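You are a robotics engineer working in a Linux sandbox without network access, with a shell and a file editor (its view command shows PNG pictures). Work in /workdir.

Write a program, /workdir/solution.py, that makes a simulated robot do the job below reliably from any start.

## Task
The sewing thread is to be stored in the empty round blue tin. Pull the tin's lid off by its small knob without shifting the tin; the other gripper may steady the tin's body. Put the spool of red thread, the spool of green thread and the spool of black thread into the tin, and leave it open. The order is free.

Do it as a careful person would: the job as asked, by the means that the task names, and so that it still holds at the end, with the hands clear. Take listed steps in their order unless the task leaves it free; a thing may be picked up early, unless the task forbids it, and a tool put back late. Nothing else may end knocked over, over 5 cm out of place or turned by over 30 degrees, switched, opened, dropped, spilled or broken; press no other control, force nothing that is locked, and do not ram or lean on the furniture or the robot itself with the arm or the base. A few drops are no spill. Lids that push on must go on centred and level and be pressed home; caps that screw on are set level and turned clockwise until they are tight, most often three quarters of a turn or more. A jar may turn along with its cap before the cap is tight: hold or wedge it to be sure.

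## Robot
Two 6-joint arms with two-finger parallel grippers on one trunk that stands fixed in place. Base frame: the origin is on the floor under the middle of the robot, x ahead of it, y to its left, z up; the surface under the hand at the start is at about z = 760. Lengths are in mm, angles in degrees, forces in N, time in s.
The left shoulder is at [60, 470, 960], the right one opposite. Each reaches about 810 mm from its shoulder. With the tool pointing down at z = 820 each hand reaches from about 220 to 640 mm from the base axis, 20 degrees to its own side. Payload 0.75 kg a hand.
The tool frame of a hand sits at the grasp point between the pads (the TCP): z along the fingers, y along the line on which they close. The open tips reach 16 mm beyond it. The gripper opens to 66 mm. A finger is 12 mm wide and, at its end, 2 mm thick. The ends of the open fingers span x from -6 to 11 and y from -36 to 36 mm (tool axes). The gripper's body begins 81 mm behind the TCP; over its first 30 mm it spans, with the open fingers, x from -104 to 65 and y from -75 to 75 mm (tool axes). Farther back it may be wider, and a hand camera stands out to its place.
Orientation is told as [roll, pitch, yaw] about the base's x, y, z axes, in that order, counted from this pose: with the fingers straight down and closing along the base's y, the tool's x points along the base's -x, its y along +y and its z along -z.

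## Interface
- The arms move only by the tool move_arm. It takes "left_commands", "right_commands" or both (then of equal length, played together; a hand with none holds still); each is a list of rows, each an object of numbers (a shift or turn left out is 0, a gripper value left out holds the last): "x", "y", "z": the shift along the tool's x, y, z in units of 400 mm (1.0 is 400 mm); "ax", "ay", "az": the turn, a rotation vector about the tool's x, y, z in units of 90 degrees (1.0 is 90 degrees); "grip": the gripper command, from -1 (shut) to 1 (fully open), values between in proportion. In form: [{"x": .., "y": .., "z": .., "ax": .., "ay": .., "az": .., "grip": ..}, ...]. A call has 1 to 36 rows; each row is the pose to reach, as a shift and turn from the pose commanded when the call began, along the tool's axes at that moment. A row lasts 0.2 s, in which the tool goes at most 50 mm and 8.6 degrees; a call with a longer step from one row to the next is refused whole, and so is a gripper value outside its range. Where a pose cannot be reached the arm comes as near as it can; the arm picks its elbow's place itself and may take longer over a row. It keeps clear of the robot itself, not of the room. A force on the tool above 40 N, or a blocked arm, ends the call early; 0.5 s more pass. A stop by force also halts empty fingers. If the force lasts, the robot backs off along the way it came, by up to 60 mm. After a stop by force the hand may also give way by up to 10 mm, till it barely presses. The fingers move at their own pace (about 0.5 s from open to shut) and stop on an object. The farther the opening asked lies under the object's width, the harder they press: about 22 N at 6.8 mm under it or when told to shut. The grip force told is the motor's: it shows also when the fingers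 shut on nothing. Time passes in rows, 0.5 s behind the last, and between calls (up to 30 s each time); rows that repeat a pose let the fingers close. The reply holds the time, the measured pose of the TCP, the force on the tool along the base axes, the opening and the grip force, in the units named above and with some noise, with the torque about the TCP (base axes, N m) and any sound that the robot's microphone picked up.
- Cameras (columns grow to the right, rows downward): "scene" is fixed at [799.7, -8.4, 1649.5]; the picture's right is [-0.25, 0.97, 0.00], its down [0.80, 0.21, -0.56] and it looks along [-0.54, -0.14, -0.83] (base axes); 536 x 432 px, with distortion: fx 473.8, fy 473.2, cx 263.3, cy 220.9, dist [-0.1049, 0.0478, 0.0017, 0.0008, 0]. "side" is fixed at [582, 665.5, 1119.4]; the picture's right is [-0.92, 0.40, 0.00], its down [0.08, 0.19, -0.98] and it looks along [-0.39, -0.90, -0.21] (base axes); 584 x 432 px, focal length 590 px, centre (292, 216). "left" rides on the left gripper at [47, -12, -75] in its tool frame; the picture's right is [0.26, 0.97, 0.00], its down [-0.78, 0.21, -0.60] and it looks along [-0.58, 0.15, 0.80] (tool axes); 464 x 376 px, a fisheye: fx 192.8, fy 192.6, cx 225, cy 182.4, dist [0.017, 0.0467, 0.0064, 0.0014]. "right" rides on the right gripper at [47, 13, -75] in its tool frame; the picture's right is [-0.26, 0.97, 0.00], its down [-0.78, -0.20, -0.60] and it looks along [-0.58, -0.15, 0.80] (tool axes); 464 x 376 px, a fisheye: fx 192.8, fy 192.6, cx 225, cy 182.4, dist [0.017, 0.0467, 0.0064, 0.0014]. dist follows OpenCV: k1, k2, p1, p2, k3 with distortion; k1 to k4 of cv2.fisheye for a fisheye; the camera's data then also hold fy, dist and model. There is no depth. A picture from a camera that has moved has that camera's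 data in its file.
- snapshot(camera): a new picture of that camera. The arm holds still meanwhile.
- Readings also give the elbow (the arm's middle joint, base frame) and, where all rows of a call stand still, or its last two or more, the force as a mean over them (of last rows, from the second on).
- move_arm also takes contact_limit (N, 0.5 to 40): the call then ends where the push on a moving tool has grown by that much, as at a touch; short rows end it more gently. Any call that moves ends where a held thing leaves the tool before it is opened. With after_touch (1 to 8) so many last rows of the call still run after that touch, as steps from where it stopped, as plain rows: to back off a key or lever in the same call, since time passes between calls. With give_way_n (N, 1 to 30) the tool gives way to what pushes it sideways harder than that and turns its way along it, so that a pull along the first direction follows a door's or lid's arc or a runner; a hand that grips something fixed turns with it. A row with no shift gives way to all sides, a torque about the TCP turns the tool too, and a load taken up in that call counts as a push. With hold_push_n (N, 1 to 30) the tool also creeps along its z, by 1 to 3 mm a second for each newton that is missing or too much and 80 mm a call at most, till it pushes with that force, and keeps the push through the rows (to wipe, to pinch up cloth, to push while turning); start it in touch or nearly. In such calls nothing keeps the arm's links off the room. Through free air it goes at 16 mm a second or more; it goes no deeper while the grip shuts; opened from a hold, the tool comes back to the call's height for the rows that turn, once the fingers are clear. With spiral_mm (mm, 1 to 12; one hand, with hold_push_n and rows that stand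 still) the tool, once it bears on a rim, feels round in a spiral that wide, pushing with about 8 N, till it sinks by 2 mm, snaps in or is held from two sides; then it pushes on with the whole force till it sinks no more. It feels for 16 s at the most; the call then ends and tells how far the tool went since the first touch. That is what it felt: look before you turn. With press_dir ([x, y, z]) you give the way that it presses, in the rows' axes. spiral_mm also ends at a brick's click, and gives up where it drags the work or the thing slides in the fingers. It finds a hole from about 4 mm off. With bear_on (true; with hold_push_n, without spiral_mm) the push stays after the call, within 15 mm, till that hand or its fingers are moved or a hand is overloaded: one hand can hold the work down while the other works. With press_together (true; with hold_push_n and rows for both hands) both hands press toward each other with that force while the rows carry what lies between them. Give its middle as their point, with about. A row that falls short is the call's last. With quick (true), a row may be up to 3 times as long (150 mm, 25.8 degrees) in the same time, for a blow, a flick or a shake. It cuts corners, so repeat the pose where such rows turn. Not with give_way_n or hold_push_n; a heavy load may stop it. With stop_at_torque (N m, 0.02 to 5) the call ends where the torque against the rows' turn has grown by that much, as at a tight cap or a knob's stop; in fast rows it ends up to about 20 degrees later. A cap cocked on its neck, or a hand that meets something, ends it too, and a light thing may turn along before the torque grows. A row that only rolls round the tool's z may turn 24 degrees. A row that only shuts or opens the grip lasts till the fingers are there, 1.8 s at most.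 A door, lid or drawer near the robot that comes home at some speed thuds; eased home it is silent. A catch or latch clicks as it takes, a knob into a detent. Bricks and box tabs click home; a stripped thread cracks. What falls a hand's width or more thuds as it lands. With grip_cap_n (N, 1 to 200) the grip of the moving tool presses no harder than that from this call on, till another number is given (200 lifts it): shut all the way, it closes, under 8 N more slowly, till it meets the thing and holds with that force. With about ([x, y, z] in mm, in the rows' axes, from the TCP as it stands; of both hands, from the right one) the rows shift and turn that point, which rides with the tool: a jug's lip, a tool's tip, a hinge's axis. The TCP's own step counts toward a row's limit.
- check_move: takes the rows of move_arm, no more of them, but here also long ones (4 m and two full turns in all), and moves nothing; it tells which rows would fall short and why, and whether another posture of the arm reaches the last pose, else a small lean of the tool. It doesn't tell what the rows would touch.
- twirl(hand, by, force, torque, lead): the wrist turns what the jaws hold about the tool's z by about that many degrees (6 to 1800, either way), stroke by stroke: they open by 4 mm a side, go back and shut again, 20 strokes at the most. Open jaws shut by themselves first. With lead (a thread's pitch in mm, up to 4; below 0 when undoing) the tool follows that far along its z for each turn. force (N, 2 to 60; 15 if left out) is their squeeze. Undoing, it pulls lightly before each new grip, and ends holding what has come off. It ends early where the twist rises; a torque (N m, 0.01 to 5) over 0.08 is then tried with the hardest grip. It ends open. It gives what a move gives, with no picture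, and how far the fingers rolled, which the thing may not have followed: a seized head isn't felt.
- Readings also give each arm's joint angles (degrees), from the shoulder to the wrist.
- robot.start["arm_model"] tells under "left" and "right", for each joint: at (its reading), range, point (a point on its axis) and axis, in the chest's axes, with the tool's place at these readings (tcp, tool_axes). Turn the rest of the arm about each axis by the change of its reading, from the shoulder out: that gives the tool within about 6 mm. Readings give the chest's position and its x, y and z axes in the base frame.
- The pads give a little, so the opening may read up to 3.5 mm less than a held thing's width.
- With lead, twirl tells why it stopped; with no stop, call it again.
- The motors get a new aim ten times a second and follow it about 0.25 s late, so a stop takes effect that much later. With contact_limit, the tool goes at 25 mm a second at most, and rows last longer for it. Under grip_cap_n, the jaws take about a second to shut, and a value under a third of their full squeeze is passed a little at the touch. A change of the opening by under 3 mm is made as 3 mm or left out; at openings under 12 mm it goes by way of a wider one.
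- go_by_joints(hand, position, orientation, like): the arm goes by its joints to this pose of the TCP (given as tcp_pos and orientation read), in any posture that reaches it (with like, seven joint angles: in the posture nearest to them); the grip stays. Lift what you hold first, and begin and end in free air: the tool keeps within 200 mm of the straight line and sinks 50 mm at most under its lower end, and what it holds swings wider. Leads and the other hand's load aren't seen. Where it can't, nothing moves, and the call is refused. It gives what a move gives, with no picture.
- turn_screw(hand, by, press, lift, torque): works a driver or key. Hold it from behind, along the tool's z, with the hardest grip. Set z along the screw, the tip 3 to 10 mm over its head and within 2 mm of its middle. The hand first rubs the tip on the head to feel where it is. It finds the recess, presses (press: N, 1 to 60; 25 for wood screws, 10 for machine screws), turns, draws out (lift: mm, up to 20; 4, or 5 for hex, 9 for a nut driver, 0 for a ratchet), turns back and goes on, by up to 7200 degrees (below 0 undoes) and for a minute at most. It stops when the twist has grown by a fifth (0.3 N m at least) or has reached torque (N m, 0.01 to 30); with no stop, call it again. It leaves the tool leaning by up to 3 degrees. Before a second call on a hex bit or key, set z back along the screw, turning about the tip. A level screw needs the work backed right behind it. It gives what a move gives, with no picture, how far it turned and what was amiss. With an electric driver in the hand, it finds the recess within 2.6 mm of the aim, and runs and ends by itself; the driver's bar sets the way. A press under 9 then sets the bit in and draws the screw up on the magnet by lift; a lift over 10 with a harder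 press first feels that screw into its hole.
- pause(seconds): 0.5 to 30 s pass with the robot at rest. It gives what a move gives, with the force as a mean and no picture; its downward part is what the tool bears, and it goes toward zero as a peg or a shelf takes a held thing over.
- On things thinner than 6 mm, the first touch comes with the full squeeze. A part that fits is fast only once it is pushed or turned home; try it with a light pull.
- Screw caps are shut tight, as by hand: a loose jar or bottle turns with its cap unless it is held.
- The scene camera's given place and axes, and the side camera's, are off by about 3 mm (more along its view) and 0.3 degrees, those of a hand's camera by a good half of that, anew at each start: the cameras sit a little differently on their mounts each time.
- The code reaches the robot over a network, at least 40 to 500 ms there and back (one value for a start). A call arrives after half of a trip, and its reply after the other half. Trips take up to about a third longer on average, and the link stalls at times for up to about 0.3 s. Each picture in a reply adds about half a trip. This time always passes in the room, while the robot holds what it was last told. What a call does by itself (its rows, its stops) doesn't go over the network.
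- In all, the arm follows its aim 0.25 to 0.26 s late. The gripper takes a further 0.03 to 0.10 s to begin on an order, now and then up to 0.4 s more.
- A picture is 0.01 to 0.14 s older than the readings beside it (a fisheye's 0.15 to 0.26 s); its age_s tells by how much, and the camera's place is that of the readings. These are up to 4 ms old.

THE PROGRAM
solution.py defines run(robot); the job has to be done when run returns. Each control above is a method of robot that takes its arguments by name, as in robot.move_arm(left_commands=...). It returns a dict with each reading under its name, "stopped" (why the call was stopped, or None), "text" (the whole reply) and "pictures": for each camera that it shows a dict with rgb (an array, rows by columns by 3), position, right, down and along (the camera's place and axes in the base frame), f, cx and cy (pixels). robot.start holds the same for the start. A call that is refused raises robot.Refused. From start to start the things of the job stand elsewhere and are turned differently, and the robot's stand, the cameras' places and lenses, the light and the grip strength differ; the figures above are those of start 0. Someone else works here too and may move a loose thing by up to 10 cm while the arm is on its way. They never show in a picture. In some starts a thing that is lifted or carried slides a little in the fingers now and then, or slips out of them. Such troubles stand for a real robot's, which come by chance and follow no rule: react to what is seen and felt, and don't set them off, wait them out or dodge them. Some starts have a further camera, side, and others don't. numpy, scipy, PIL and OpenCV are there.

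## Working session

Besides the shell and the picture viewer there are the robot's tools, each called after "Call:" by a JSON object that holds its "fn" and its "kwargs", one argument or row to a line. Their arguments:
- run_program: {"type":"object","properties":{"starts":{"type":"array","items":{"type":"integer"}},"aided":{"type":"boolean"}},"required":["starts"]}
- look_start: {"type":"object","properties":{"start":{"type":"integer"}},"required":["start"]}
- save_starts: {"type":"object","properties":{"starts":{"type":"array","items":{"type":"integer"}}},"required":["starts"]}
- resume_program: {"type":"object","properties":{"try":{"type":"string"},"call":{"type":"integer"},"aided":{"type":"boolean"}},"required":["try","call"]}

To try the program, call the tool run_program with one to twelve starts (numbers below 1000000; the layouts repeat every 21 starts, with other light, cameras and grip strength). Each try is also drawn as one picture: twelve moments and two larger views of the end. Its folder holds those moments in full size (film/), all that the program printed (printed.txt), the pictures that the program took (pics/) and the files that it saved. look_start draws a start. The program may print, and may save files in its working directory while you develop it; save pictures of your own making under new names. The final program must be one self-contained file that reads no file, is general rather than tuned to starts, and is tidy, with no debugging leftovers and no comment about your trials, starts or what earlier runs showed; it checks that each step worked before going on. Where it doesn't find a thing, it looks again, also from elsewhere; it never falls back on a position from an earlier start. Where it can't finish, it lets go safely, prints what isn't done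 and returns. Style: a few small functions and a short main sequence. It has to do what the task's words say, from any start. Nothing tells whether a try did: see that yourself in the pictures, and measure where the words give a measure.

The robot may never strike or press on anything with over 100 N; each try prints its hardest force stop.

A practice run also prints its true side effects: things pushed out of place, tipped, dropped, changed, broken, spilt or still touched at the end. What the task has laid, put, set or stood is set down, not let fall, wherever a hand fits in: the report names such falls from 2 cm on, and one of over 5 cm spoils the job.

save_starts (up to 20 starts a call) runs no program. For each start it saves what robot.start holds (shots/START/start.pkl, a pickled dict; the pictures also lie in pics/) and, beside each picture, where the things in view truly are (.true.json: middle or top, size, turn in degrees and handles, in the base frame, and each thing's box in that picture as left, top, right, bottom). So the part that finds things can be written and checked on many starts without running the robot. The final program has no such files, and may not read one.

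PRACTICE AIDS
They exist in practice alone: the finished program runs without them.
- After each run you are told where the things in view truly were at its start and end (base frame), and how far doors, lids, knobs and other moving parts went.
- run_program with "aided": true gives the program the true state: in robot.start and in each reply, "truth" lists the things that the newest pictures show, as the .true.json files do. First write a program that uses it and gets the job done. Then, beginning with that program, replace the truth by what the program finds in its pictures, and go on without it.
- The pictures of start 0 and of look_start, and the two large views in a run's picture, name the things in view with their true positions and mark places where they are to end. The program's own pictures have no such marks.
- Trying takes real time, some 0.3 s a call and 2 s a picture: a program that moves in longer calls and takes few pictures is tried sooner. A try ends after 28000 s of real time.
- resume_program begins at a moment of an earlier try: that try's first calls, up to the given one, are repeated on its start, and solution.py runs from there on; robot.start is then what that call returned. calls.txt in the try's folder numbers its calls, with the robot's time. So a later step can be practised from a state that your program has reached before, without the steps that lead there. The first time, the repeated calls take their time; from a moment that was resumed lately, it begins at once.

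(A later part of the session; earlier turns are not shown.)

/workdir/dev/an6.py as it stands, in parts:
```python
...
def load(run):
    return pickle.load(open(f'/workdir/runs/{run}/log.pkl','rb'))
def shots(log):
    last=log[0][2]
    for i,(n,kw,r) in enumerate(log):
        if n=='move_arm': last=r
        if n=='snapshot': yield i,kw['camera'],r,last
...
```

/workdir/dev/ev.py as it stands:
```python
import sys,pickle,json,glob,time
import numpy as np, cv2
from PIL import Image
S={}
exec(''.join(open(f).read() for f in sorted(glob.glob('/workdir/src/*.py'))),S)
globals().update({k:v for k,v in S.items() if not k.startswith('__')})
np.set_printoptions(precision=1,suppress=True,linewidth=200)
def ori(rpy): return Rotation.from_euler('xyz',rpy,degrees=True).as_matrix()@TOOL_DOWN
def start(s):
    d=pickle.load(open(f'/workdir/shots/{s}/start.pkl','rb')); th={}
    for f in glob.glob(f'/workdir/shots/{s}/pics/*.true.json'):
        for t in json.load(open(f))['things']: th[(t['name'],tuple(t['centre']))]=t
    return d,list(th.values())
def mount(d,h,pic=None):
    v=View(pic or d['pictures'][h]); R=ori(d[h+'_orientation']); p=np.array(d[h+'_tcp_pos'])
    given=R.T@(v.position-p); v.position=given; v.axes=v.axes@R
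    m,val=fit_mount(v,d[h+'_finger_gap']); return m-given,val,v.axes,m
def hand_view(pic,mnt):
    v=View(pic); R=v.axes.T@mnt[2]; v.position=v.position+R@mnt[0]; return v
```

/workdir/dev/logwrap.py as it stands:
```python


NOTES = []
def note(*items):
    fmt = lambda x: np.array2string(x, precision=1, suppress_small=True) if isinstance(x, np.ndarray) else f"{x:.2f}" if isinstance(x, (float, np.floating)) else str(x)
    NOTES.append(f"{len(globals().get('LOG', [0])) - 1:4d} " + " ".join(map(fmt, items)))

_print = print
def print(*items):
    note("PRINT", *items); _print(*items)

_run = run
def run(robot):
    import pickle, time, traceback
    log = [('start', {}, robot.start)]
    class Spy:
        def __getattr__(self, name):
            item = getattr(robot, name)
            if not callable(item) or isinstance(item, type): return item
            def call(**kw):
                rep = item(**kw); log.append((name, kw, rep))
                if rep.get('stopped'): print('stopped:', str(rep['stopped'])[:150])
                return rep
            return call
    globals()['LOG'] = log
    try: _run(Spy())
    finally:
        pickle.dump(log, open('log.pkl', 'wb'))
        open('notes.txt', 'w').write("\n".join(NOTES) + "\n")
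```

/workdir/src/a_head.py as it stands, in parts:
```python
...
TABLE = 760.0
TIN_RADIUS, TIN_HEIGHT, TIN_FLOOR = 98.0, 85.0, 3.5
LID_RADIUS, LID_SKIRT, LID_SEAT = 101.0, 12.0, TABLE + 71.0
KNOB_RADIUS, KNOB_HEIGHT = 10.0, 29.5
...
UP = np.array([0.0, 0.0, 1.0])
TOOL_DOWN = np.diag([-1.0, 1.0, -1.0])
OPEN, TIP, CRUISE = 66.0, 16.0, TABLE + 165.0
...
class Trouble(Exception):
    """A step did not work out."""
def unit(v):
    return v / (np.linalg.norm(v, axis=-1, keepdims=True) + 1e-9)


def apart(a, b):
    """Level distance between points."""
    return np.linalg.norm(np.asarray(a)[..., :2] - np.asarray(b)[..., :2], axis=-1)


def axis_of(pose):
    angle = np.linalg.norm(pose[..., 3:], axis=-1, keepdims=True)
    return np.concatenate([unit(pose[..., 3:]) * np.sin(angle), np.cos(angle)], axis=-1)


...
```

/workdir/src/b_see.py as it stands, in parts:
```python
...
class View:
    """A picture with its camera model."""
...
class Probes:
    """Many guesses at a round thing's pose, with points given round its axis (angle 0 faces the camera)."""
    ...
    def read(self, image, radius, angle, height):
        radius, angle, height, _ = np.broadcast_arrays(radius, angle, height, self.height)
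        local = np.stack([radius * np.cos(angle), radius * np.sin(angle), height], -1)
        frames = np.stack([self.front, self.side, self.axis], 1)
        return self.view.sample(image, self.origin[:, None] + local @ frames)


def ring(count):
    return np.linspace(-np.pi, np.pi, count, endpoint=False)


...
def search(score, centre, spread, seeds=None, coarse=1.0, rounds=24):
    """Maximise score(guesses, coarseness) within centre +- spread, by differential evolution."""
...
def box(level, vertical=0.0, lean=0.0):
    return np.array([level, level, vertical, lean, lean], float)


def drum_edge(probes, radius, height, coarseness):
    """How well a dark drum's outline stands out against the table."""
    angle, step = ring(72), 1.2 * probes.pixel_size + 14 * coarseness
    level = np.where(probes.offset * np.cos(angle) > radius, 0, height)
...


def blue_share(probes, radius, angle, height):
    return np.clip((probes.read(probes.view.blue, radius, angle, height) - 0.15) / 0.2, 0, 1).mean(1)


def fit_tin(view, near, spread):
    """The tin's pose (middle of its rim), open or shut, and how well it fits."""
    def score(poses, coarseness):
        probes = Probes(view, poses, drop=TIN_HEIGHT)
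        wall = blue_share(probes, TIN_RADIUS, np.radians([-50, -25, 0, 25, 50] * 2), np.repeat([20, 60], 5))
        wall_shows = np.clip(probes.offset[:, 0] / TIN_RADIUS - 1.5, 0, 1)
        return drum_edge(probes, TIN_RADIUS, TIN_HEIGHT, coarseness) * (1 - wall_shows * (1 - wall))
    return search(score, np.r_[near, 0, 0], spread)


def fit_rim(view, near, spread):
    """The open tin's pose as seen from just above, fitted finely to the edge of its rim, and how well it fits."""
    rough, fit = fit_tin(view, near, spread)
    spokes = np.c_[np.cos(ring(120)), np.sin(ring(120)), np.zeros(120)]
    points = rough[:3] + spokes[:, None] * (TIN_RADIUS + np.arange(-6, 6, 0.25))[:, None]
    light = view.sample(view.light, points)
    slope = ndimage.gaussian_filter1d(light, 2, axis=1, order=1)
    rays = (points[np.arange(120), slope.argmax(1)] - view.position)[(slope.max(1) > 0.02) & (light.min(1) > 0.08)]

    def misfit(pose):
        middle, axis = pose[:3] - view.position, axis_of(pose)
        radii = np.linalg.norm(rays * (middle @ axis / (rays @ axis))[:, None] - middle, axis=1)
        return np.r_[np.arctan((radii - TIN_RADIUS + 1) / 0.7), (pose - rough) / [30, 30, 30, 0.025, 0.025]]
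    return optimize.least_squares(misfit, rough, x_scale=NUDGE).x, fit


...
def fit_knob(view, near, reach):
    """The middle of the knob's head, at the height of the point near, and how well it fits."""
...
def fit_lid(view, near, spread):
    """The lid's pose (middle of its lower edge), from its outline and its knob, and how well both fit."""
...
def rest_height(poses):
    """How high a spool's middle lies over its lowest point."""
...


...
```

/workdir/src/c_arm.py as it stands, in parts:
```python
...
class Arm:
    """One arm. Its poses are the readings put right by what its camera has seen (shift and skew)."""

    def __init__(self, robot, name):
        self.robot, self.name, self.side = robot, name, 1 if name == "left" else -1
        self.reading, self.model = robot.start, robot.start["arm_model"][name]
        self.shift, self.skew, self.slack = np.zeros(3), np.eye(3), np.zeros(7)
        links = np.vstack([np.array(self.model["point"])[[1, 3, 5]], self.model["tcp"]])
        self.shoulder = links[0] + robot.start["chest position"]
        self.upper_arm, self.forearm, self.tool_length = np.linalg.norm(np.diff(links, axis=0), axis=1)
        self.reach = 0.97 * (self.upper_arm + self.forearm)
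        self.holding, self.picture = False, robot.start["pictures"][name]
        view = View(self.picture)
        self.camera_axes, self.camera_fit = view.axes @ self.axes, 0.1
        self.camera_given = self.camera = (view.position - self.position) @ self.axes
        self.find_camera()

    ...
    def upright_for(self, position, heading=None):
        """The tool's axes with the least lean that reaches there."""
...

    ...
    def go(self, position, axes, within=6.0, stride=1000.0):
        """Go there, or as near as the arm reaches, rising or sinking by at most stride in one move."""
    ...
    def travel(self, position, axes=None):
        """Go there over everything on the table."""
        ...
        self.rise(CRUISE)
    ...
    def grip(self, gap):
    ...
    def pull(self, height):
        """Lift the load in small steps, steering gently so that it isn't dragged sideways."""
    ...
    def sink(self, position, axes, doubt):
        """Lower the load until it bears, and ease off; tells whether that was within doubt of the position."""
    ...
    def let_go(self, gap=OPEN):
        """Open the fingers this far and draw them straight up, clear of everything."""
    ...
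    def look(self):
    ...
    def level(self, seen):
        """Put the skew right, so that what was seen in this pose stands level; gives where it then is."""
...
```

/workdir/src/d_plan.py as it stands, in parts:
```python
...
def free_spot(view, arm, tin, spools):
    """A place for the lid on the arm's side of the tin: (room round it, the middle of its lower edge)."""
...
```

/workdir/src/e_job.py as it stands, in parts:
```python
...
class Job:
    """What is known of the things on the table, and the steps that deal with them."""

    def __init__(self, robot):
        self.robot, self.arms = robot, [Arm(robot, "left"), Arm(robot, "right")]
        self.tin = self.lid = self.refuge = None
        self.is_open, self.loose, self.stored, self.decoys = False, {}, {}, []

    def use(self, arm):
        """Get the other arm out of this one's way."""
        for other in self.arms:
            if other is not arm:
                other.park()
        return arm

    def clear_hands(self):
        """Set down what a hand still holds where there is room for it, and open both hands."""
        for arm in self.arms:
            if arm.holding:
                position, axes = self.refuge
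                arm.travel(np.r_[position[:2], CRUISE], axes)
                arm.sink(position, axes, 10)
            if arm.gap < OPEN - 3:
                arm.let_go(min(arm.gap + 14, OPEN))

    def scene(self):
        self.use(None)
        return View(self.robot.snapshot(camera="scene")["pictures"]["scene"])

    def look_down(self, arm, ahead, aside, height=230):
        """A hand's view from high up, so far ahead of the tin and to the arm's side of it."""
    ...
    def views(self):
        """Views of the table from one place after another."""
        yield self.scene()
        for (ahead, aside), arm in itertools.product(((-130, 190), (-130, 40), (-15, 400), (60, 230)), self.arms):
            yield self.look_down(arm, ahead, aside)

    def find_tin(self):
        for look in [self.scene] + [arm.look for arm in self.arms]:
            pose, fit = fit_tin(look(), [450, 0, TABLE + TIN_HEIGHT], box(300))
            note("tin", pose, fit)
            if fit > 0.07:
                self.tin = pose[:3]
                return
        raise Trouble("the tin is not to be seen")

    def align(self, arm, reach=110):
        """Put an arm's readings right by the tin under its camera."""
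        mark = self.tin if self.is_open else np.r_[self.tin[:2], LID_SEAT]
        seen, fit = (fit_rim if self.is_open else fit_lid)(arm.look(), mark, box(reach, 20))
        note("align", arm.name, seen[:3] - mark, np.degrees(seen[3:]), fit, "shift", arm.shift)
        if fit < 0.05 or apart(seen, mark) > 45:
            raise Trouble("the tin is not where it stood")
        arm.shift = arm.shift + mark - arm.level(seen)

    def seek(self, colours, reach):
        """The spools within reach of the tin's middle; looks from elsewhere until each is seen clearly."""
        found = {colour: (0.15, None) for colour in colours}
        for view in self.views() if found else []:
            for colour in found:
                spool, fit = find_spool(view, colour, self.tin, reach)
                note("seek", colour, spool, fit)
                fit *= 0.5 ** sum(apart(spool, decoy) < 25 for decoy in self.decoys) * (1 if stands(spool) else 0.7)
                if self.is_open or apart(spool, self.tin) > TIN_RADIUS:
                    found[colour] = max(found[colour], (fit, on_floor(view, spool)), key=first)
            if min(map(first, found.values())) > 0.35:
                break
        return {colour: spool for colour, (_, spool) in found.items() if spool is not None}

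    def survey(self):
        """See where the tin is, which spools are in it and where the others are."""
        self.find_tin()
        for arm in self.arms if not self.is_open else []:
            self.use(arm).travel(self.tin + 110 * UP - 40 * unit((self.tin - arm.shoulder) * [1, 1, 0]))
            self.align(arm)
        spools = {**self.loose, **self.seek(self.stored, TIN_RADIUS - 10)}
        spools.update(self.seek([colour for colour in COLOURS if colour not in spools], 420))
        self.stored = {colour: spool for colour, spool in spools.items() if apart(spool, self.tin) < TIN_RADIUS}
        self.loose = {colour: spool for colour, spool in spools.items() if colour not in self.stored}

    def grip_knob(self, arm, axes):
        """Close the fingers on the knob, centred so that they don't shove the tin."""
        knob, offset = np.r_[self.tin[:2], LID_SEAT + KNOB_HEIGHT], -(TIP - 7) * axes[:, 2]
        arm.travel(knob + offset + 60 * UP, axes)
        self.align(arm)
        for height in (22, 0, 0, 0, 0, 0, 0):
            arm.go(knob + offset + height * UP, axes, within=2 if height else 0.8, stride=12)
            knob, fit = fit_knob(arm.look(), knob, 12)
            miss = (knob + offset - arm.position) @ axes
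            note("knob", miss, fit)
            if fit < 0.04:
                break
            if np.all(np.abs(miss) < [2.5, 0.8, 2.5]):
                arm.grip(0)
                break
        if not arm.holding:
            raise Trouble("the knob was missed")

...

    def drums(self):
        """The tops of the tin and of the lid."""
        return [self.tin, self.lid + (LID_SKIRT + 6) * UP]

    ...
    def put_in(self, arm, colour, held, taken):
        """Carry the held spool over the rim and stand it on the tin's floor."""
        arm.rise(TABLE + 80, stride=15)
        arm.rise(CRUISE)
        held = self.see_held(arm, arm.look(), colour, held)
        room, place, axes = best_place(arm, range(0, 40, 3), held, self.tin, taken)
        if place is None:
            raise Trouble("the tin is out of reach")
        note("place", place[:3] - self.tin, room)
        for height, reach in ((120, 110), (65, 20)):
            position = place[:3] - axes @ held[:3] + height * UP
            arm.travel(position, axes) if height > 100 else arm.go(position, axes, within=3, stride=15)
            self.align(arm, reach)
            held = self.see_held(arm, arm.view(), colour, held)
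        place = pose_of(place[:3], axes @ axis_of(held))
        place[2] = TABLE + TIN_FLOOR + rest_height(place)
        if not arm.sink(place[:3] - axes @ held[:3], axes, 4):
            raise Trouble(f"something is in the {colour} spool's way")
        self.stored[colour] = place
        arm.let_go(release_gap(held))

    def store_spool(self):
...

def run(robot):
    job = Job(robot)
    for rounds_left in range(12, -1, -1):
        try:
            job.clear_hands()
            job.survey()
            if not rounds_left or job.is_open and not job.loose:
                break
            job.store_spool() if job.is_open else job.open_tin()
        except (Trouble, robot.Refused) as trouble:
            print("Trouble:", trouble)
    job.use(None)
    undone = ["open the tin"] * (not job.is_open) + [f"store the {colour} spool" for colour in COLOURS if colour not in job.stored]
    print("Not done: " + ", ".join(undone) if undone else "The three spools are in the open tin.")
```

View /workdir/dev/t.png

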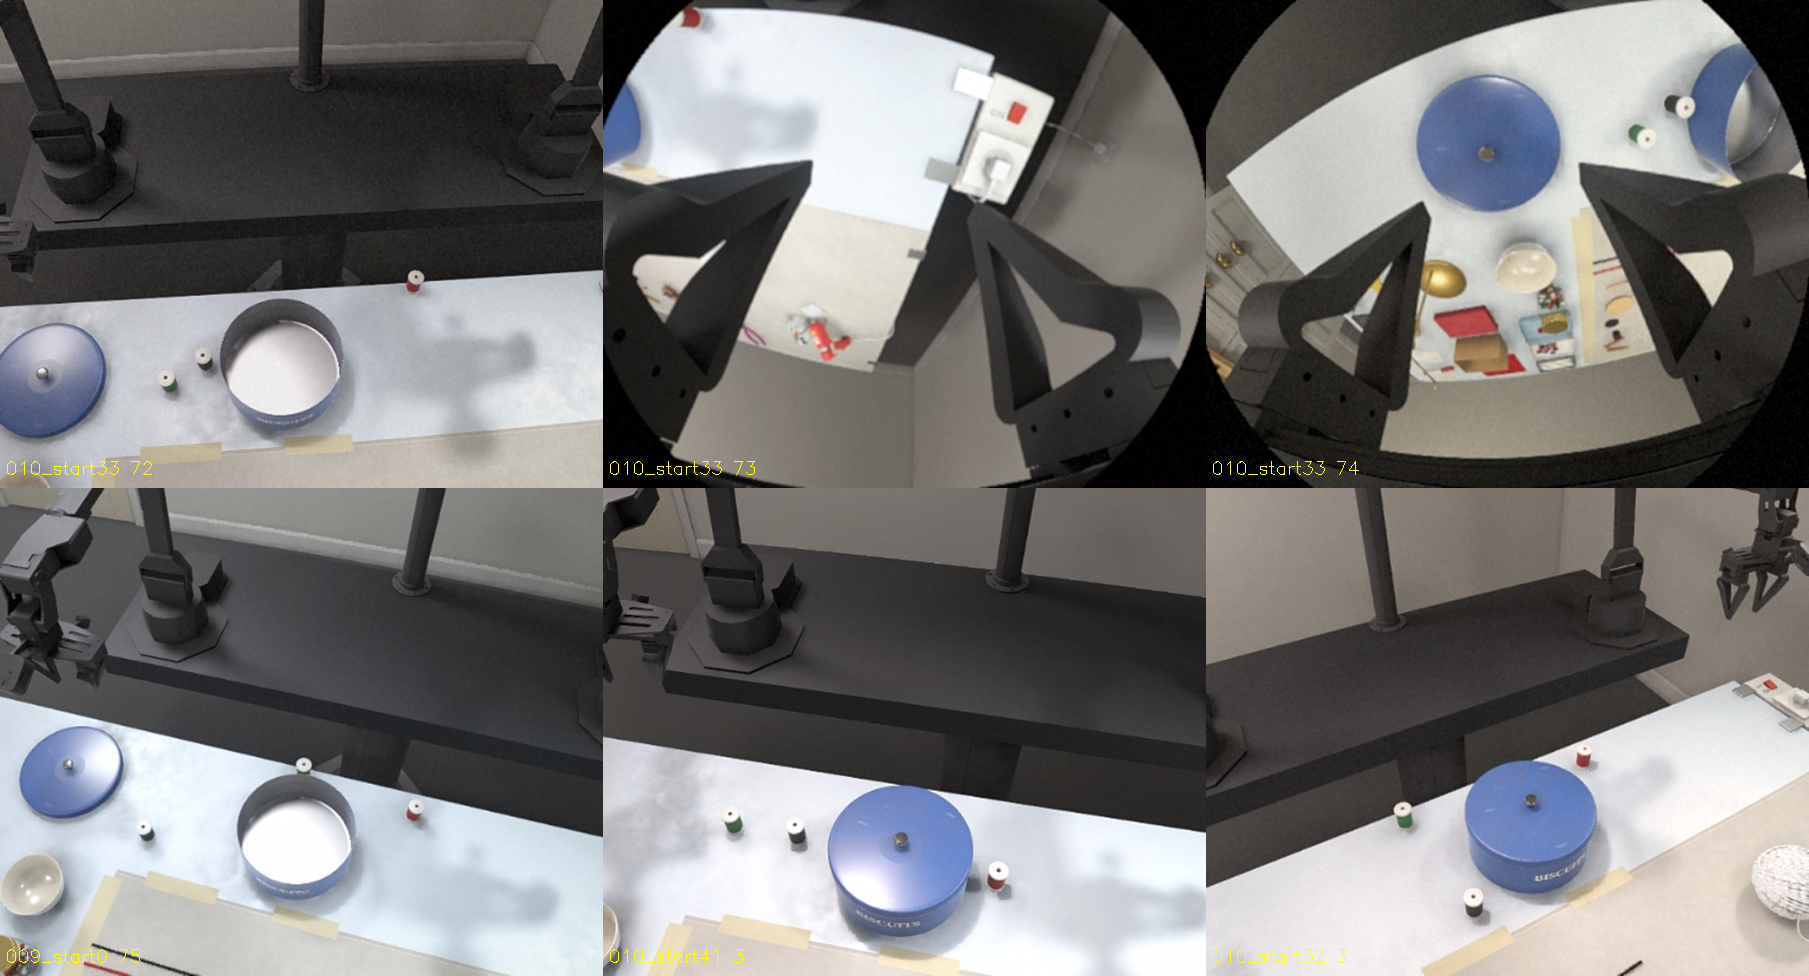

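```bash
cd /workdir/dev; cat > tin1.py <<'E'
from an6 import *
import glob,os
def dataset():
    if os.path.exists('tinset.pkl') and 'new' not in sys.argv: return pickle.load(open('tinset.pkl','rb'))
    out=[]
    for p in sorted(glob.glob('/workdir/runs/009*')+glob.glob('/workdir/runs/01*')):
        run=os.path.basename(p); log=load(run)
        sc=[(i,r) for i,c,r,last in shots(log) if c=='scene']
        for k in (0,2,len(sc)-1):
            i,r=sc[k]; t=[t for t in r['truth'] if t['name']=='trimmings tin'][0]
            out.append((f'{run}:{i}',r['pictures']['scene'],np.r_[t['centre'][:2],845.],k>0))
    for s in range(40):
        d,th=start(s); t=[t for t in th if t['name']=='trimmings tin'][0]
        out.append((f'shot{s}',d['pictures']['scene'],np.r_[t['centre'][:2],845.],False))
    pickle.dump(out,open('tinset.pkl','wb')); return out
if __name__=='__main__':
  for name,pic,tin,is_open in dataset()[:48]:
    v=View(pic)
    pose,e=search(lambda p,c: drum_edge(Probes(v,p,drop=TIN_HEIGHT),TIN_RADIUS,TIN_HEIGHT,c),np.r_[tin,0,0],box(20),rounds=10)
    pr=Probes(v,pose[None],drop=TIN_HEIGHT)
    ang=np.radians(np.linspace(-60,60,13))
    rows=[np.median(pr.read(v.blue,TIN_RADIUS,ang,h)) for h in (10,25,40,55,70)]
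    mouth=blue_share(pr,np.resize([30,60,85],36),ring(36),TIN_HEIGHT)[0]
    print(name,is_open,(pose[:2]-tin[:2]),'edge %.2f'%e,'off %.1f'%(pr.offset[0,0]/98),'blue',' '.join('%.2f'%x for x in rows),'mouth %.2f'%mouth)
E
python3 tin1.py
```

```text
009_start0:3 False [-4.9 -2.8] edge 0.18 off 3.7 blue 0.31 0.27 0.20 0.33 0.46 mouth 0.72
009_start0:43 True [-20.   2.] edge 0.07 off 3.9 blue 0.35 0.36 0.35 0.38 0.38 mouth 0.41
009_start0:262 True [-2.  -1.1] edge 0.19 off 3.7 blue 0.20 0.29 0.21 0.23 0.28 mouth 0.00
009_start2:3 False [-0.1  9.4] edge 0.17 off 5.7 blue 0.52 0.52 0.55 0.53 0.54 mouth 0.61
009_start2:44 True [-0.1  6.7] edge 0.12 off 5.7 blue 0.49 0.52 0.51 0.51 0.49 mouth 0.72
009_start2:257 True [-0.1  6.1] edge 0.27 off 5.7 blue 0.51 0.51 0.52 0.51 0.50 mouth 0.00
009_start3:3 False [-4.5 -1.7] edge 0.17 off 5.6 blue 0.56 0.56 0.53 0.51 0.57 mouth 0.62
009_start3:44 True [-4.7 -1.1] edge 0.10 off 5.6 blue 0.57 0.57 0.57 0.57 0.53 mouth 0.75
009_start3:230 True [-3.   0.9] edge 0.20 off 5.6 blue 0.53 0.53 0.51 0.50 0.48 mouth 0.00
009_start8:3 False [1.  2.7] edge 0.10 off 5.1 blue 0.53 0.51 0.36 0.47 0.45 mouth 0.93
009_start8:41 True [2.8 2.2] edge 0.10 off 5.1 blue 0.53 0.53 0.29 0.52 0.50 mouth 0.82
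009_start8:229 True [3.3 2.4] edge 0.20 off 5.1 blue 0.53 0.50 0.25 0.44 0.41 mouth 0.00
010_start26:3 False [-2.6 -1.3] edge 0.13 off 6.1 blue 0.52 0.51 0.34 0.46 0.44 mouth 0.99
010_start26:54 True [-4.6 -1.5] edge 0.11 off 6.1 blue 0.53 0.53 0.35 0.49 0.48 mouth 0.90
010_start26:285 True [4.5 0.2] edge 0.11 off 6.0 blue 0.16 0.49 0.45 0.33 0.48 mouth 0.00
010_start27:3 False [2.9 0.5] edge 0.16 off 5.3 blue 0.42 0.41 0.32 0.42 0.45 mouth 1.00
010_start27:32 True [3.4 1. ] edge 0.10 off 5.3 blue 0.45 0.45 0.29 0.45 0.47 mouth 0.91
010_start27:227 True [5.  0.3] edge 0.14 off 5.3 blue 0.43 0.41 0.29 0.40 0.42 mouth 0.00
010_start28:3 False [ 4.4 -0.2] edge 0.20 off 6.9 blue 0.56 0.55 0.54 0.54 0.51 mouth 0.79
010_start28:36 True [ 4.6 -1.3] edge 0.10 off 6.9 blue 0.52 0.55 0.52 0.53 0.53 mouth 0.73
010_start28:244 True [ 5.9 -6. ] edge 0.17 off 6.9 blue 0.39 0.54 0.54 0.54 0.54 mouth 0.00
010_start30:3 False [ 4.5 -3.9] edge 0.19 off 7.4 blue 0.49 0.48 0.49 0.49 0.49 mouth 0.36
010_start30:39 True [ 6.6 -3.5] edge 0.09 off 7.4 blue 0.47 0.52 0.53 0.54 0.49 mouth 0.66
010_start30:260 True [ 6.6 -0.9] edge 0.23 off 7.4 blue 0.39 0.49 0.47 0.44 0.40 mouth 0.00
010_start31:3 False [-1.8  2.2] edge 0.20 off 7.4 blue 0.48 0.49 0.35 0.47 0.50 mouth 1.00
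010_start31:32 True [-1.2  2.5] edge 0.12 off 7.4 blue 0.49 0.49 0.35 0.49 0.48 mouth 0.93
010_start31:238 True [3.  1.5] edge 0.16 off 7.4 blue 0.40 0.50 0.37 0.37 0.48 mouth 0.00
010_start32:3 False [ 0.9 -3.3] edge 0.18 off 5.1 blue 0.45 0.45 0.28 0.44 0.45 mouth 1.00
010_start32:53 True [ 1.3 -3.7] edge 0.10 off 5.1 blue 0.46 0.47 0.39 0.46 0.46 mouth 0.93
010_start32:267 True [ 1.7 -4.1] edge 0.13 off 5.1 blue 0.45 0.45 0.27 0.43 0.45 mouth 0.00
010_start33:3 False [-6.2 -3.3] edge 0.19 off 3.4 blue 0.22 0.21 0.20 0.29 0.45 mouth 0.80
010_start33:37 True [-20.  -10.6] edge 0.06 off 3.5 blue 0.26 0.31 0.34 0.40 0.44 mouth 0.43
010_start33:257 True [-3.6 -2.7] edge 0.20 off 3.4 blue 0.14 0.21 0.16 0.16 0.22 mouth 0.00
010_start34:3 False [ 4.6 -4.6] edge 0.19 off 5.8 blue 0.55 0.56 0.52 0.54 0.57 mouth 0.91
010_start34:34 True [ 4.4 -4.3] edge 0.10 off 5.8 blue 0.58 0.60 0.59 0.58 0.60 mouth 0.82
010_start34:234 True [ 6.5 -1.9] edge 0.18 off 5.8 blue 0.47 0.53 0.51 0.50 0.49 mouth 0.00
010_start36:3 False [-5.2  3. ] edge 0.17 off 4.9 blue 0.37 0.35 0.33 0.35 0.45 mouth 1.00
010_start36:37 True [-4.3  1.8] edge 0.10 off 4.9 blue 0.35 0.36 0.36 0.37 0.39 mouth 0.85
010_start36:223 True [-3.   0.4] edge 0.21 off 4.9 blue 0.28 0.35 0.34 0.34 0.36 mouth 0.00
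010_start38:3 False [3.7 1.6] edge 0.25 off 6.3 blue 0.44 0.46 0.46 0.44 0.47 mouth 1.00
010_start38:38 True [3.7 6.7] edge 0.08 off 6.3 blue 0.20 0.27 0.28 0.27 0.18 mouth 0.56
010_start38:229 True [2.1 0.8] edge 0.21 off 6.3 blue 0.38 0.45 0.44 0.44 0.43 mouth 0.00
010_start40:3 False [-1.5  3.3] edge 0.18 off 5.4 blue 0.44 0.43 0.30 0.44 0.46 mouth 1.00
010_start40:33 True [-1.5  3.8] edge 0.11 off 5.4 blue 0.44 0.46 0.31 0.46 0.49 mouth 0.95
010_start40:219 True [1.3 2.5] edge 0.15 off 5.4 blue 0.41 0.44 0.30 0.40 0.44 mouth 0.00
010_start41:3 False [-1.   2.1] edge 0.16 off 4.2 blue 0.35 0.31 0.17 0.31 0.37 mouth 0.80
010_start41:37 True [0.8 0.2] edge 0.07 off 4.2 blue 0.37 0.39 0.22 0.34 0.36 mouth 0.54
010_start41:241 True [2.  2.6] edge 0.19 off 4.2 blue 0.26 0.29 0.17 0.18 0.19 mouth 0.00
```

```bash
cd /workdir/dev; cat > tin2.py <<'E'
from tin1 import *
def scorer(v,tin=None):
    def score(poses,c):
        probes=Probes(v,poses,drop=TIN_HEIGHT)
        wall=np.clip((probes.read(v.blue,TIN_RADIUS,np.radians([-50,-25,0,25,50]*2),np.repeat([20,60],5))-0.05)/0.1,0,1).mean(1)
        val=drum_edge(probes,TIN_RADIUS,TIN_HEIGHT,0.1+0.9*c)*wall
        return val if tin is None else val*(apart(poses,tin)>45)
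    return score
res=[]
for name,pic,tin,is_open in dataset():
    if name.startswith('0') and is_open and int(name.split(':')[1])<60: continue
    v=View(pic); c=np.r_[450,0,845,0,0]
    pose,e=search(scorer(v),c,np.array([300,600,0,0,0.]))
    p2,e2=search(scorer(v,tin),c,np.array([300,600,0,0,0.]))
    res.append((e,e2,*(pose[:2]-tin[:2])))
    if e<0.2 or e2>0.11 or apart(pose,tin)>9: print(name,is_open,pose[:2]-tin[:2],'%.2f'%e,'false %.2f'%e2,p2[:2]-tin[:2])
res=np.array(res); np.set_printoptions(precision=2); print(res.min(0),res.max(0),res.mean(0),res.std(0))
E
time python3 tin2.py
```

```text
009_start0:262 True [-2.  -1.6] 0.24 false 0.12 [ -36. -461.]
009_start2:3 False [-0.6  9.6] 0.23 false 0.05 [-6.5 62.4]
009_start2:257 True [0.2 6. ] 0.32 false 0.16 [-21.5 361.4]
009_start8:3 False [1.  1.5] 0.14 false 0.04 [-64.3  -9.1]
010_start26:3 False [-3.6 -1.1] 0.18 false 0.05 [-44.4  -7.5]
010_start26:285 True [-2.9 -0.8] 0.18 false 0.05 [ -11.3 -478.1]
010_start30:260 True [ 7.1 -1.6] 0.28 false 0.16 [   5.3 -474.3]
010_start31:238 True [-0.3  1.4] 0.25 false 0.17 [-28.9 355.6]
010_start32:267 True [ 3.2 -5.2] 0.20 false 0.03 [ -42.1 -363.1]
010_start33:257 True [-3.5 -2.3] 0.22 false 0.15 [ -15.  -404.8]
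010_start34:234 True [ 5.9 -2.2] 0.26 false 0.16 [  -8.9 -403.4]
010_start40:219 True [0.9 2.3] 0.21 false 0.17 [-14.3 382.8]
shot2 False [-1.   9.5] 0.22 false 0.04 [-8.  44.3]
shot4 False [ 0.4 -5.4] 0.17 false 0.05 [-62.9 -34.5]
shot5 False [  1.5 -12.1] 0.18 false 0.03 [-164.2  -71.2]
shot7 False [-9.7 -6.8] 0.20 false 0.06 [-31.1 -32.5]
shot8 False [1.1 1.4] 0.15 false 0.04 [-64.3  -9.1]
shot9 False [-11.5   8.1] 0.25 false 0.04 [-35.  -28.3]
shot10 False [-5.4 -2.2] 0.17 false 0.05 [-40.1 -20.4]
shot15 False [-3.   2.5] 0.18 false 0.03 [-49.6 -80.7]
shot16 False [-2.8 -1.5] 0.17 false 0.03 [-169.3  -52.5]
shot17 False [ 0.2 -1.7] 0.18 false 0.03 [-166.4  -81.6]
shot19 False [-3.8  8.3] 0.22 false 0.06 [-16.9  53.4]
shot20 False [-0.5  2.3] 0.17 false 0.03 [ -33.4 -120.6]
shot24 False [-2.9 -1.7] 0.19 false 0.03 [-62.3 -11.4]
shot26 False [-3.6 -1.1] 0.18 false 0.05 [-44.3  -7.8]
shot30 False [ 4.8 -4.6] 0.20 false 0.03 [-163.8  -35.7]
shot35 False [9.6 2.5] 0.30 false 0.04 [42.1 16.1]
[  0.14   0.02 -11.52 -12.1 ] [0.32 0.17 9.62 9.64] [ 0.22  0.05 -0.64 -0.09] [0.04 0.04 4.17 3.72]
real	0m23.130s
user	0m20.606s
sys	0m1.950s
```

```bash
cd /workdir; cp -r src dev/src_010; python3 - <<'E'
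def sub(f,a,b):
    s=open(f).read(); assert a in s,(f,a); open(f,'w').write(s.replace(a,b))
def between(f,a,b,new):
    s=open(f).read(); i=s.index(a); j=s.index(b,i); open(f,'w').write(s[:i]+new+s[j:])
f='src/b_see.py'
between(f,'def blue_share(','    spokes = ','''def blue_share(probes, radius, angle, height):
    return np.clip((probes.read(probes.view.blue, radius, angle, height) - 0.05) / 0.15, 0, 1).mean(1)


def tin_outline(view, poses, coarseness):
    return drum_edge(Probes(view, poses, drop=TIN_HEIGHT), TIN_RADIUS, TIN_HEIGHT, coarseness)


def tin_wall(view, poses, heights):
    """How much of the tin's near wall shows blue at these heights."""
    angles = np.radians([-50, -25, 0, 25, 50] * len(heights))
    return blue_share(Probes(view, poses, drop=TIN_HEIGHT), TIN_RADIUS, angles, np.repeat(heights, 5))


def fit_tin(view, near, reach):
    """The pose of the tin (middle of its rim) as seen from afar, how well it fits, and how much of it the lid covers."""
    def score(poses, coarseness):
        return tin_outline(view, poses, 0.1 + 0.9 * coarseness) * tin_wall(view, poses, [20, 60])
    pose, fit = search(score, np.r_[near, 0, 0], box(reach))
    return pose, fit, blue_share(Probes(view, pose[None]), np.resize([30, 60, 85], 72), ring(72), 0)[0]


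def fit_rim(view, near, spread):
    """The open tin's pose as seen from just above, fitted finely to the edge of its rim, and how well it fits."""
    rough, fit = search(lambda *guess: tin_outline(view, *guess), np.r_[near, 0, 0], spread)
''')
f='src/e_job.py'
between(f,'    def __init__(self, robot):','    def use(','''    def __init__(self, robot):
        self.robot, self.arms = robot, [Arm(robot, "left"), Arm(robot, "right")]
        self.tin, self.lid, self.refuge = AHEAD, None, None
        self.is_open, self.loose, self.stored, self.decoys = False, {}, {}, []

''')
sub(f,'''        self.use(None)
        return View(self.robot.snapshot''','''        return View(self.robot.snapshot''')
sub(f,'''        yield self.scene()
''','''        self.use(None)
        yield self.scene()
''')
between(f,'    def find_tin(','    def seek(','''    def find_tin(self):
        for view in self.views():
            pose, fit, covered = fit_tin(view, self.tin, 300 if self.lid is None else 110)
            note("tin", pose, covered, fit)
            if fit > 0.09:
                self.tin, self.is_open = pose[:3], self.lid is not None and covered < 0.1
                return
        raise Trouble("the tin is not to be seen")

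    def align(self, arm, reach=110):
        """Put an arm's readings right by the tin under its camera."""
        mark = self.tin if self.is_open else np.r_[self.tin[:2], LID_SEAT]
        seen, fit = (fit_rim if self.is_open else fit_lid)(arm.look(), mark, box(reach, 20))
        note("align", arm.name, seen[:3] - mark, np.degrees(seen[3:]), fit, "shift", arm.shift)
        if fit < 0.04 or apart(seen[:3] - arm.shift, mark) > 40:
            raise Trouble("the tin is not where it stood")
        arm.shift, arm.mark = arm.shift + mark - arm.level(seen), mark

''')
sub(f,'''        for arm in self.arms if not self.is_open else []:
            self.use(arm).travel(self.tin + 110 * UP - 40 * unit((self.tin - arm.shoulder) * [1, 1, 0]))
            self.align(arm)
''','''        for arm in self.arms:
            if apart(arm.mark, self.tin) > 15:
                self.use(arm).travel(self.tin + 110 * UP - 40 * unit((self.tin - arm.shoulder) * [1, 1, 0]))
                self.align(arm)
''')
between(f,'    def grip_knob(','    def drums(','''    def find_room(self):
        """An arm and a bare place on its side of the tin to lay the lid."""
        for least, arm in itertools.product((10, -15), sorted(self.arms, key=lambda arm: apart(arm.shoulder, self.tin))):
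            room, spot = free_spot(self.look_down(arm, -15, 400, 290), arm, self.tin, list(self.loose.values()))
            note("spot", spot, room)
            if room > least:
                return arm, spot
        raise Trouble("there is no room for the lid")

    def grip_knob(self, arm):
        """Close the fingers on the knob, centred so that they don't shove the tin; gives the knob's place."""
        axes = arm.upright_for(self.tin + 60 * UP)
        knob, offset = np.r_[self.tin[:2], LID_SEAT + KNOB_HEIGHT], -(TIP - 7) * axes[:, 2]
        for spread in (box(110, 25), box(15, 15, 0.15)):
            arm.travel(knob + offset + 65 * UP, axes)
            lid, fit = fit_lid(arm.look(), knob - KNOB_HEIGHT * UP, spread)
            note("lid", lid[:3] - np.r_[self.tin[:2], LID_SEAT], np.degrees(lid[3:]), fit)
            if fit < 0.04:
                raise Trouble("the lid is not to be seen")
            knob = lid[:3] + KNOB_HEIGHT * axis_of(lid)
        for height in (22, 0, 0, 0, 0, 0, 0):
            arm.go(knob + offset + height * UP, axes, within=2 if height else 0.8, stride=12)
            knob, fit = fit_knob(arm.look(), knob, 12)
            miss = (knob + offset - arm.position) @ axes
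            note("knob", miss, fit)
            if fit < 0.04:
                break
            if np.all(np.abs(miss) < [2.5, 0.8, 2.5]):
                arm.grip(0)
                break
        if not arm.holding:
            raise Trouble("the knob was missed")
        return knob

    def open_tin(self):
        """Pull the lid straight off and lay it on the table."""
        arm, spot = self.find_room()
        knob = self.grip_knob(arm)
        start, axes = self.refuge = arm.position, arm.axes
        self.lid, goal = spot, spot + KNOB_HEIGHT * UP + start - knob
        arm.pull(22)
        arm.go(start + 50 * UP, axes)
        foot = tin_wall(self.scene(), np.r_[self.tin, 0, 0][None], [20])[0]
        note("foot", foot)
        if foot < 0.25:
            raise Trouble("the tin came up with its lid")
        arm.go(np.r_[goal[:2], start[2] + 50], axes)
        if not arm.sink(goal, axes, 12):
            raise Trouble("something is in the lid's way")
        arm.let_go()

''')
sub(f,'''        place[2] = TABLE + TIN_FLOOR + rest_height(place)
''','''        place[2] = TABLE + TIN_FLOOR + rest_height(place) + np.clip(-room, 0, 14)
''')
between(f,'def run(robot):','    undone =','''def run(robot):
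    job = Job(robot)
    for rounds_left in range(12, -1, -1):
        try:
            job.clear_hands()
            job.survey()
            if not rounds_left or job.is_open and not job.loose:
                job.use(None)
                break
            job.store_spool() if job.is_open else job.open_tin()
        except (Trouble, robot.Refused) as trouble:
            print("Trouble:", trouble)
''')
sub('src/c_arm.py','''        self.shift, self.skew, self.slack = np.zeros(3), np.eye(3), np.zeros(7)
''','''        self.shift, self.skew, self.mark, self.slack = np.zeros(3), np.eye(3), np.zeros(3), np.zeros(7)
''')
sub('src/c_arm.py','''by what its camera has seen (shift and skew)."""''','''(shift and skew) by a mark that its camera has seen."""''')
sub('src/a_head.py','''TOOL_DOWN =''','''AHEAD = np.array([450.0, 0.0, TABLE + TIN_HEIGHT])  # the middle of the arms' reach, where the search for the tin begins
TOOL_DOWN =''')
E
grep -n "blue_share" src/*.py; cd dev; cat > tin3.py <<'E'
from tin1 import *
ds=dataset(); res=[]; pose0=None
for name,pic,tin,is_open in ds:
    v=View(pic)
    if name.startswith('0') and is_open and int(name.split(':')[1])<60:
        print(name,'foot',*['%.2f'%tin_wall(v,(pose0+[0,0,dz,0,0])[None],[h])[0] for dz,h in ((0,20),(0,15),(0,10),(-50,20),(-50,10))]); continue
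    pose,fit,cov=fit_tin(v,pose0[:3] if is_open else AHEAD,110 if is_open else 300); pose0=pose
    res.append((is_open,fit,cov,apart(pose,tin)))
res=np.array(res); np.set_printoptions(precision=2)
for o in (0,1): print(res[res[:,0]==o].min(0),res[res[:,0]==o].max(0))
E
python3 tin3.py
```

```text
src/b_see.py:94:def blue_share(probes, radius, angle, height):
src/b_see.py:105:    return blue_share(Probes(view, poses, drop=TIN_HEIGHT), TIN_RADIUS, angles, np.repeat(heights, 5))
src/b_see.py:113:    return pose, fit, blue_share(Probes(view, pose[None]), np.resize([30, 60, 85], 72), ring(72), 0)[0]
src/b_see.py:134:    top = blue_share(probes, np.resize([45, 85], 24), ring(24), LID_SKIRT)
009_start0:43 foot 1.00 1.00 0.98 0.03 0.03
009_start2:44 foot 1.00 1.00 1.00 0.04 0.01
009_start3:44 foot 1.00 1.00 1.00 0.11 0.11
009_start8:41 foot 1.00 1.00 1.00 0.07 0.02
010_start26:54 foot 1.00 1.00 1.00 0.00 0.00
010_start27:32 foot 1.00 1.00 1.00 0.01 0.00
010_start28:36 foot 1.00 1.00 1.00 0.00 0.00
010_start30:39 foot 1.00 1.00 1.00 0.17 0.13
010_start31:32 foot 1.00 1.00 1.00 0.02 0.01
010_start32:53 foot 1.00 1.00 1.00 0.00 0.00
010_start33:37 foot 0.97 0.95 0.93 0.01 0.00
010_start34:34 foot 1.00 1.00 1.00 0.24 0.24
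010_start36:37 foot 1.00 1.00 1.00 0.03 0.02
010_start38:38 foot 0.60 0.60 0.60 0.00 0.00
010_start40:33 foot 1.00 1.00 1.00 0.00 0.00
010_start41:37 foot 0.97 0.98 0.98 0.15 0.12
[0.   0.14 0.56 0.57] [ 0.    0.32  1.   14.09]
[1.   0.18 0.   1.41] [1.   0.32 0.02 7.4 ]
```

```bash
cd /workdir; sed -i 's/if foot < 0.25:/if foot < 0.3:/' src/e_job.py; cat > dev/inject.py <<'E'


_run2 = run
def run(robot):
    """Practice only: lets go of the load at a chosen moment, to try the recovery."""
    rnd = np.random.default_rng(int(abs(robot.start["left_tcp_pos"][1]) * 10 + robot.start["right_tcp_pos"][0] * 1000))
    plan = {"lid": [("up", 15), ("up", 45), ("side", 25), ("side", 60), ("side", 110), ("side", 200)][rnd.integers(6)],
            "spool": [("up", 40), ("up", 125), ("side", 30), ("side", 70), ("side", 110)][rnd.integers(5)]}
    skip = {"lid": 0, "spool": int(rnd.integers(3))}
    _print("inject", plan, skip)
    state = {"kind": None}
    class Faulty:
        def __getattr__(self, name): return getattr(robot, name)
        def move_arm(self, **kw):
            key = list(kw)[0]; hand = key.split("_")[0]; rows = kw[key]
            if "grip" in rows[0]:
                rep = robot.move_arm(**kw); gap = rep[hand + "_finger_gap"]; state["kind"] = None
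                if rows[0]["grip"] == -1 and gap > 12:
                    kind = "lid" if gap < 22.5 else "spool"; skip[kind] -= 1
                    if skip[kind] == -1: state.update(kind=kind, at=np.array(rep[hand + "_tcp_pos"]))
                state["rep"] = rep
                return rep
            if state["kind"]:
                how, far = plan[state["kind"]]; last = state["rep"]
                R = Rotation.from_euler("xyz", last[hand + "_orientation"], degrees=True).as_matrix() @ TOOL_DOWN
                for i, row in enumerate(rows):
                    d = last[hand + "_tcp_pos"] + R @ [400 * row[k] for k in "xyz"] - state["at"]
                    if (d[2] > far and last[hand + "_tcp_pos"][2] - state["at"][2] > far / 3) if how == "up" else np.hypot(*d[:2]) > far:
                        robot.move_arm(**{key: rows[:i + 1]}); robot.move_arm(**{key: [{"grip": 0.4}] * 3})
                        rep = robot.move_arm(**{key: [{"grip": -1}] * 3}); print("INJECTED", state["kind"], d.round(), rep[hand + "_finger_gap"]); state["kind"] = None
                        return rep
            state["rep"] = robot.move_arm(**kw)
            return state["rep"]
    _run2(Faulty())
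E
cat > dev/build_inject.sh <<'E'
cd /workdir && cat src/*.py dev/logwrap.py dev/inject.py > solution.py && python3 -c "import ast;ast.parse(open('solution.py').read())" && wc -l solution.py
E
sh dev/build_inject.sh
```

```text
958 solution.py
```

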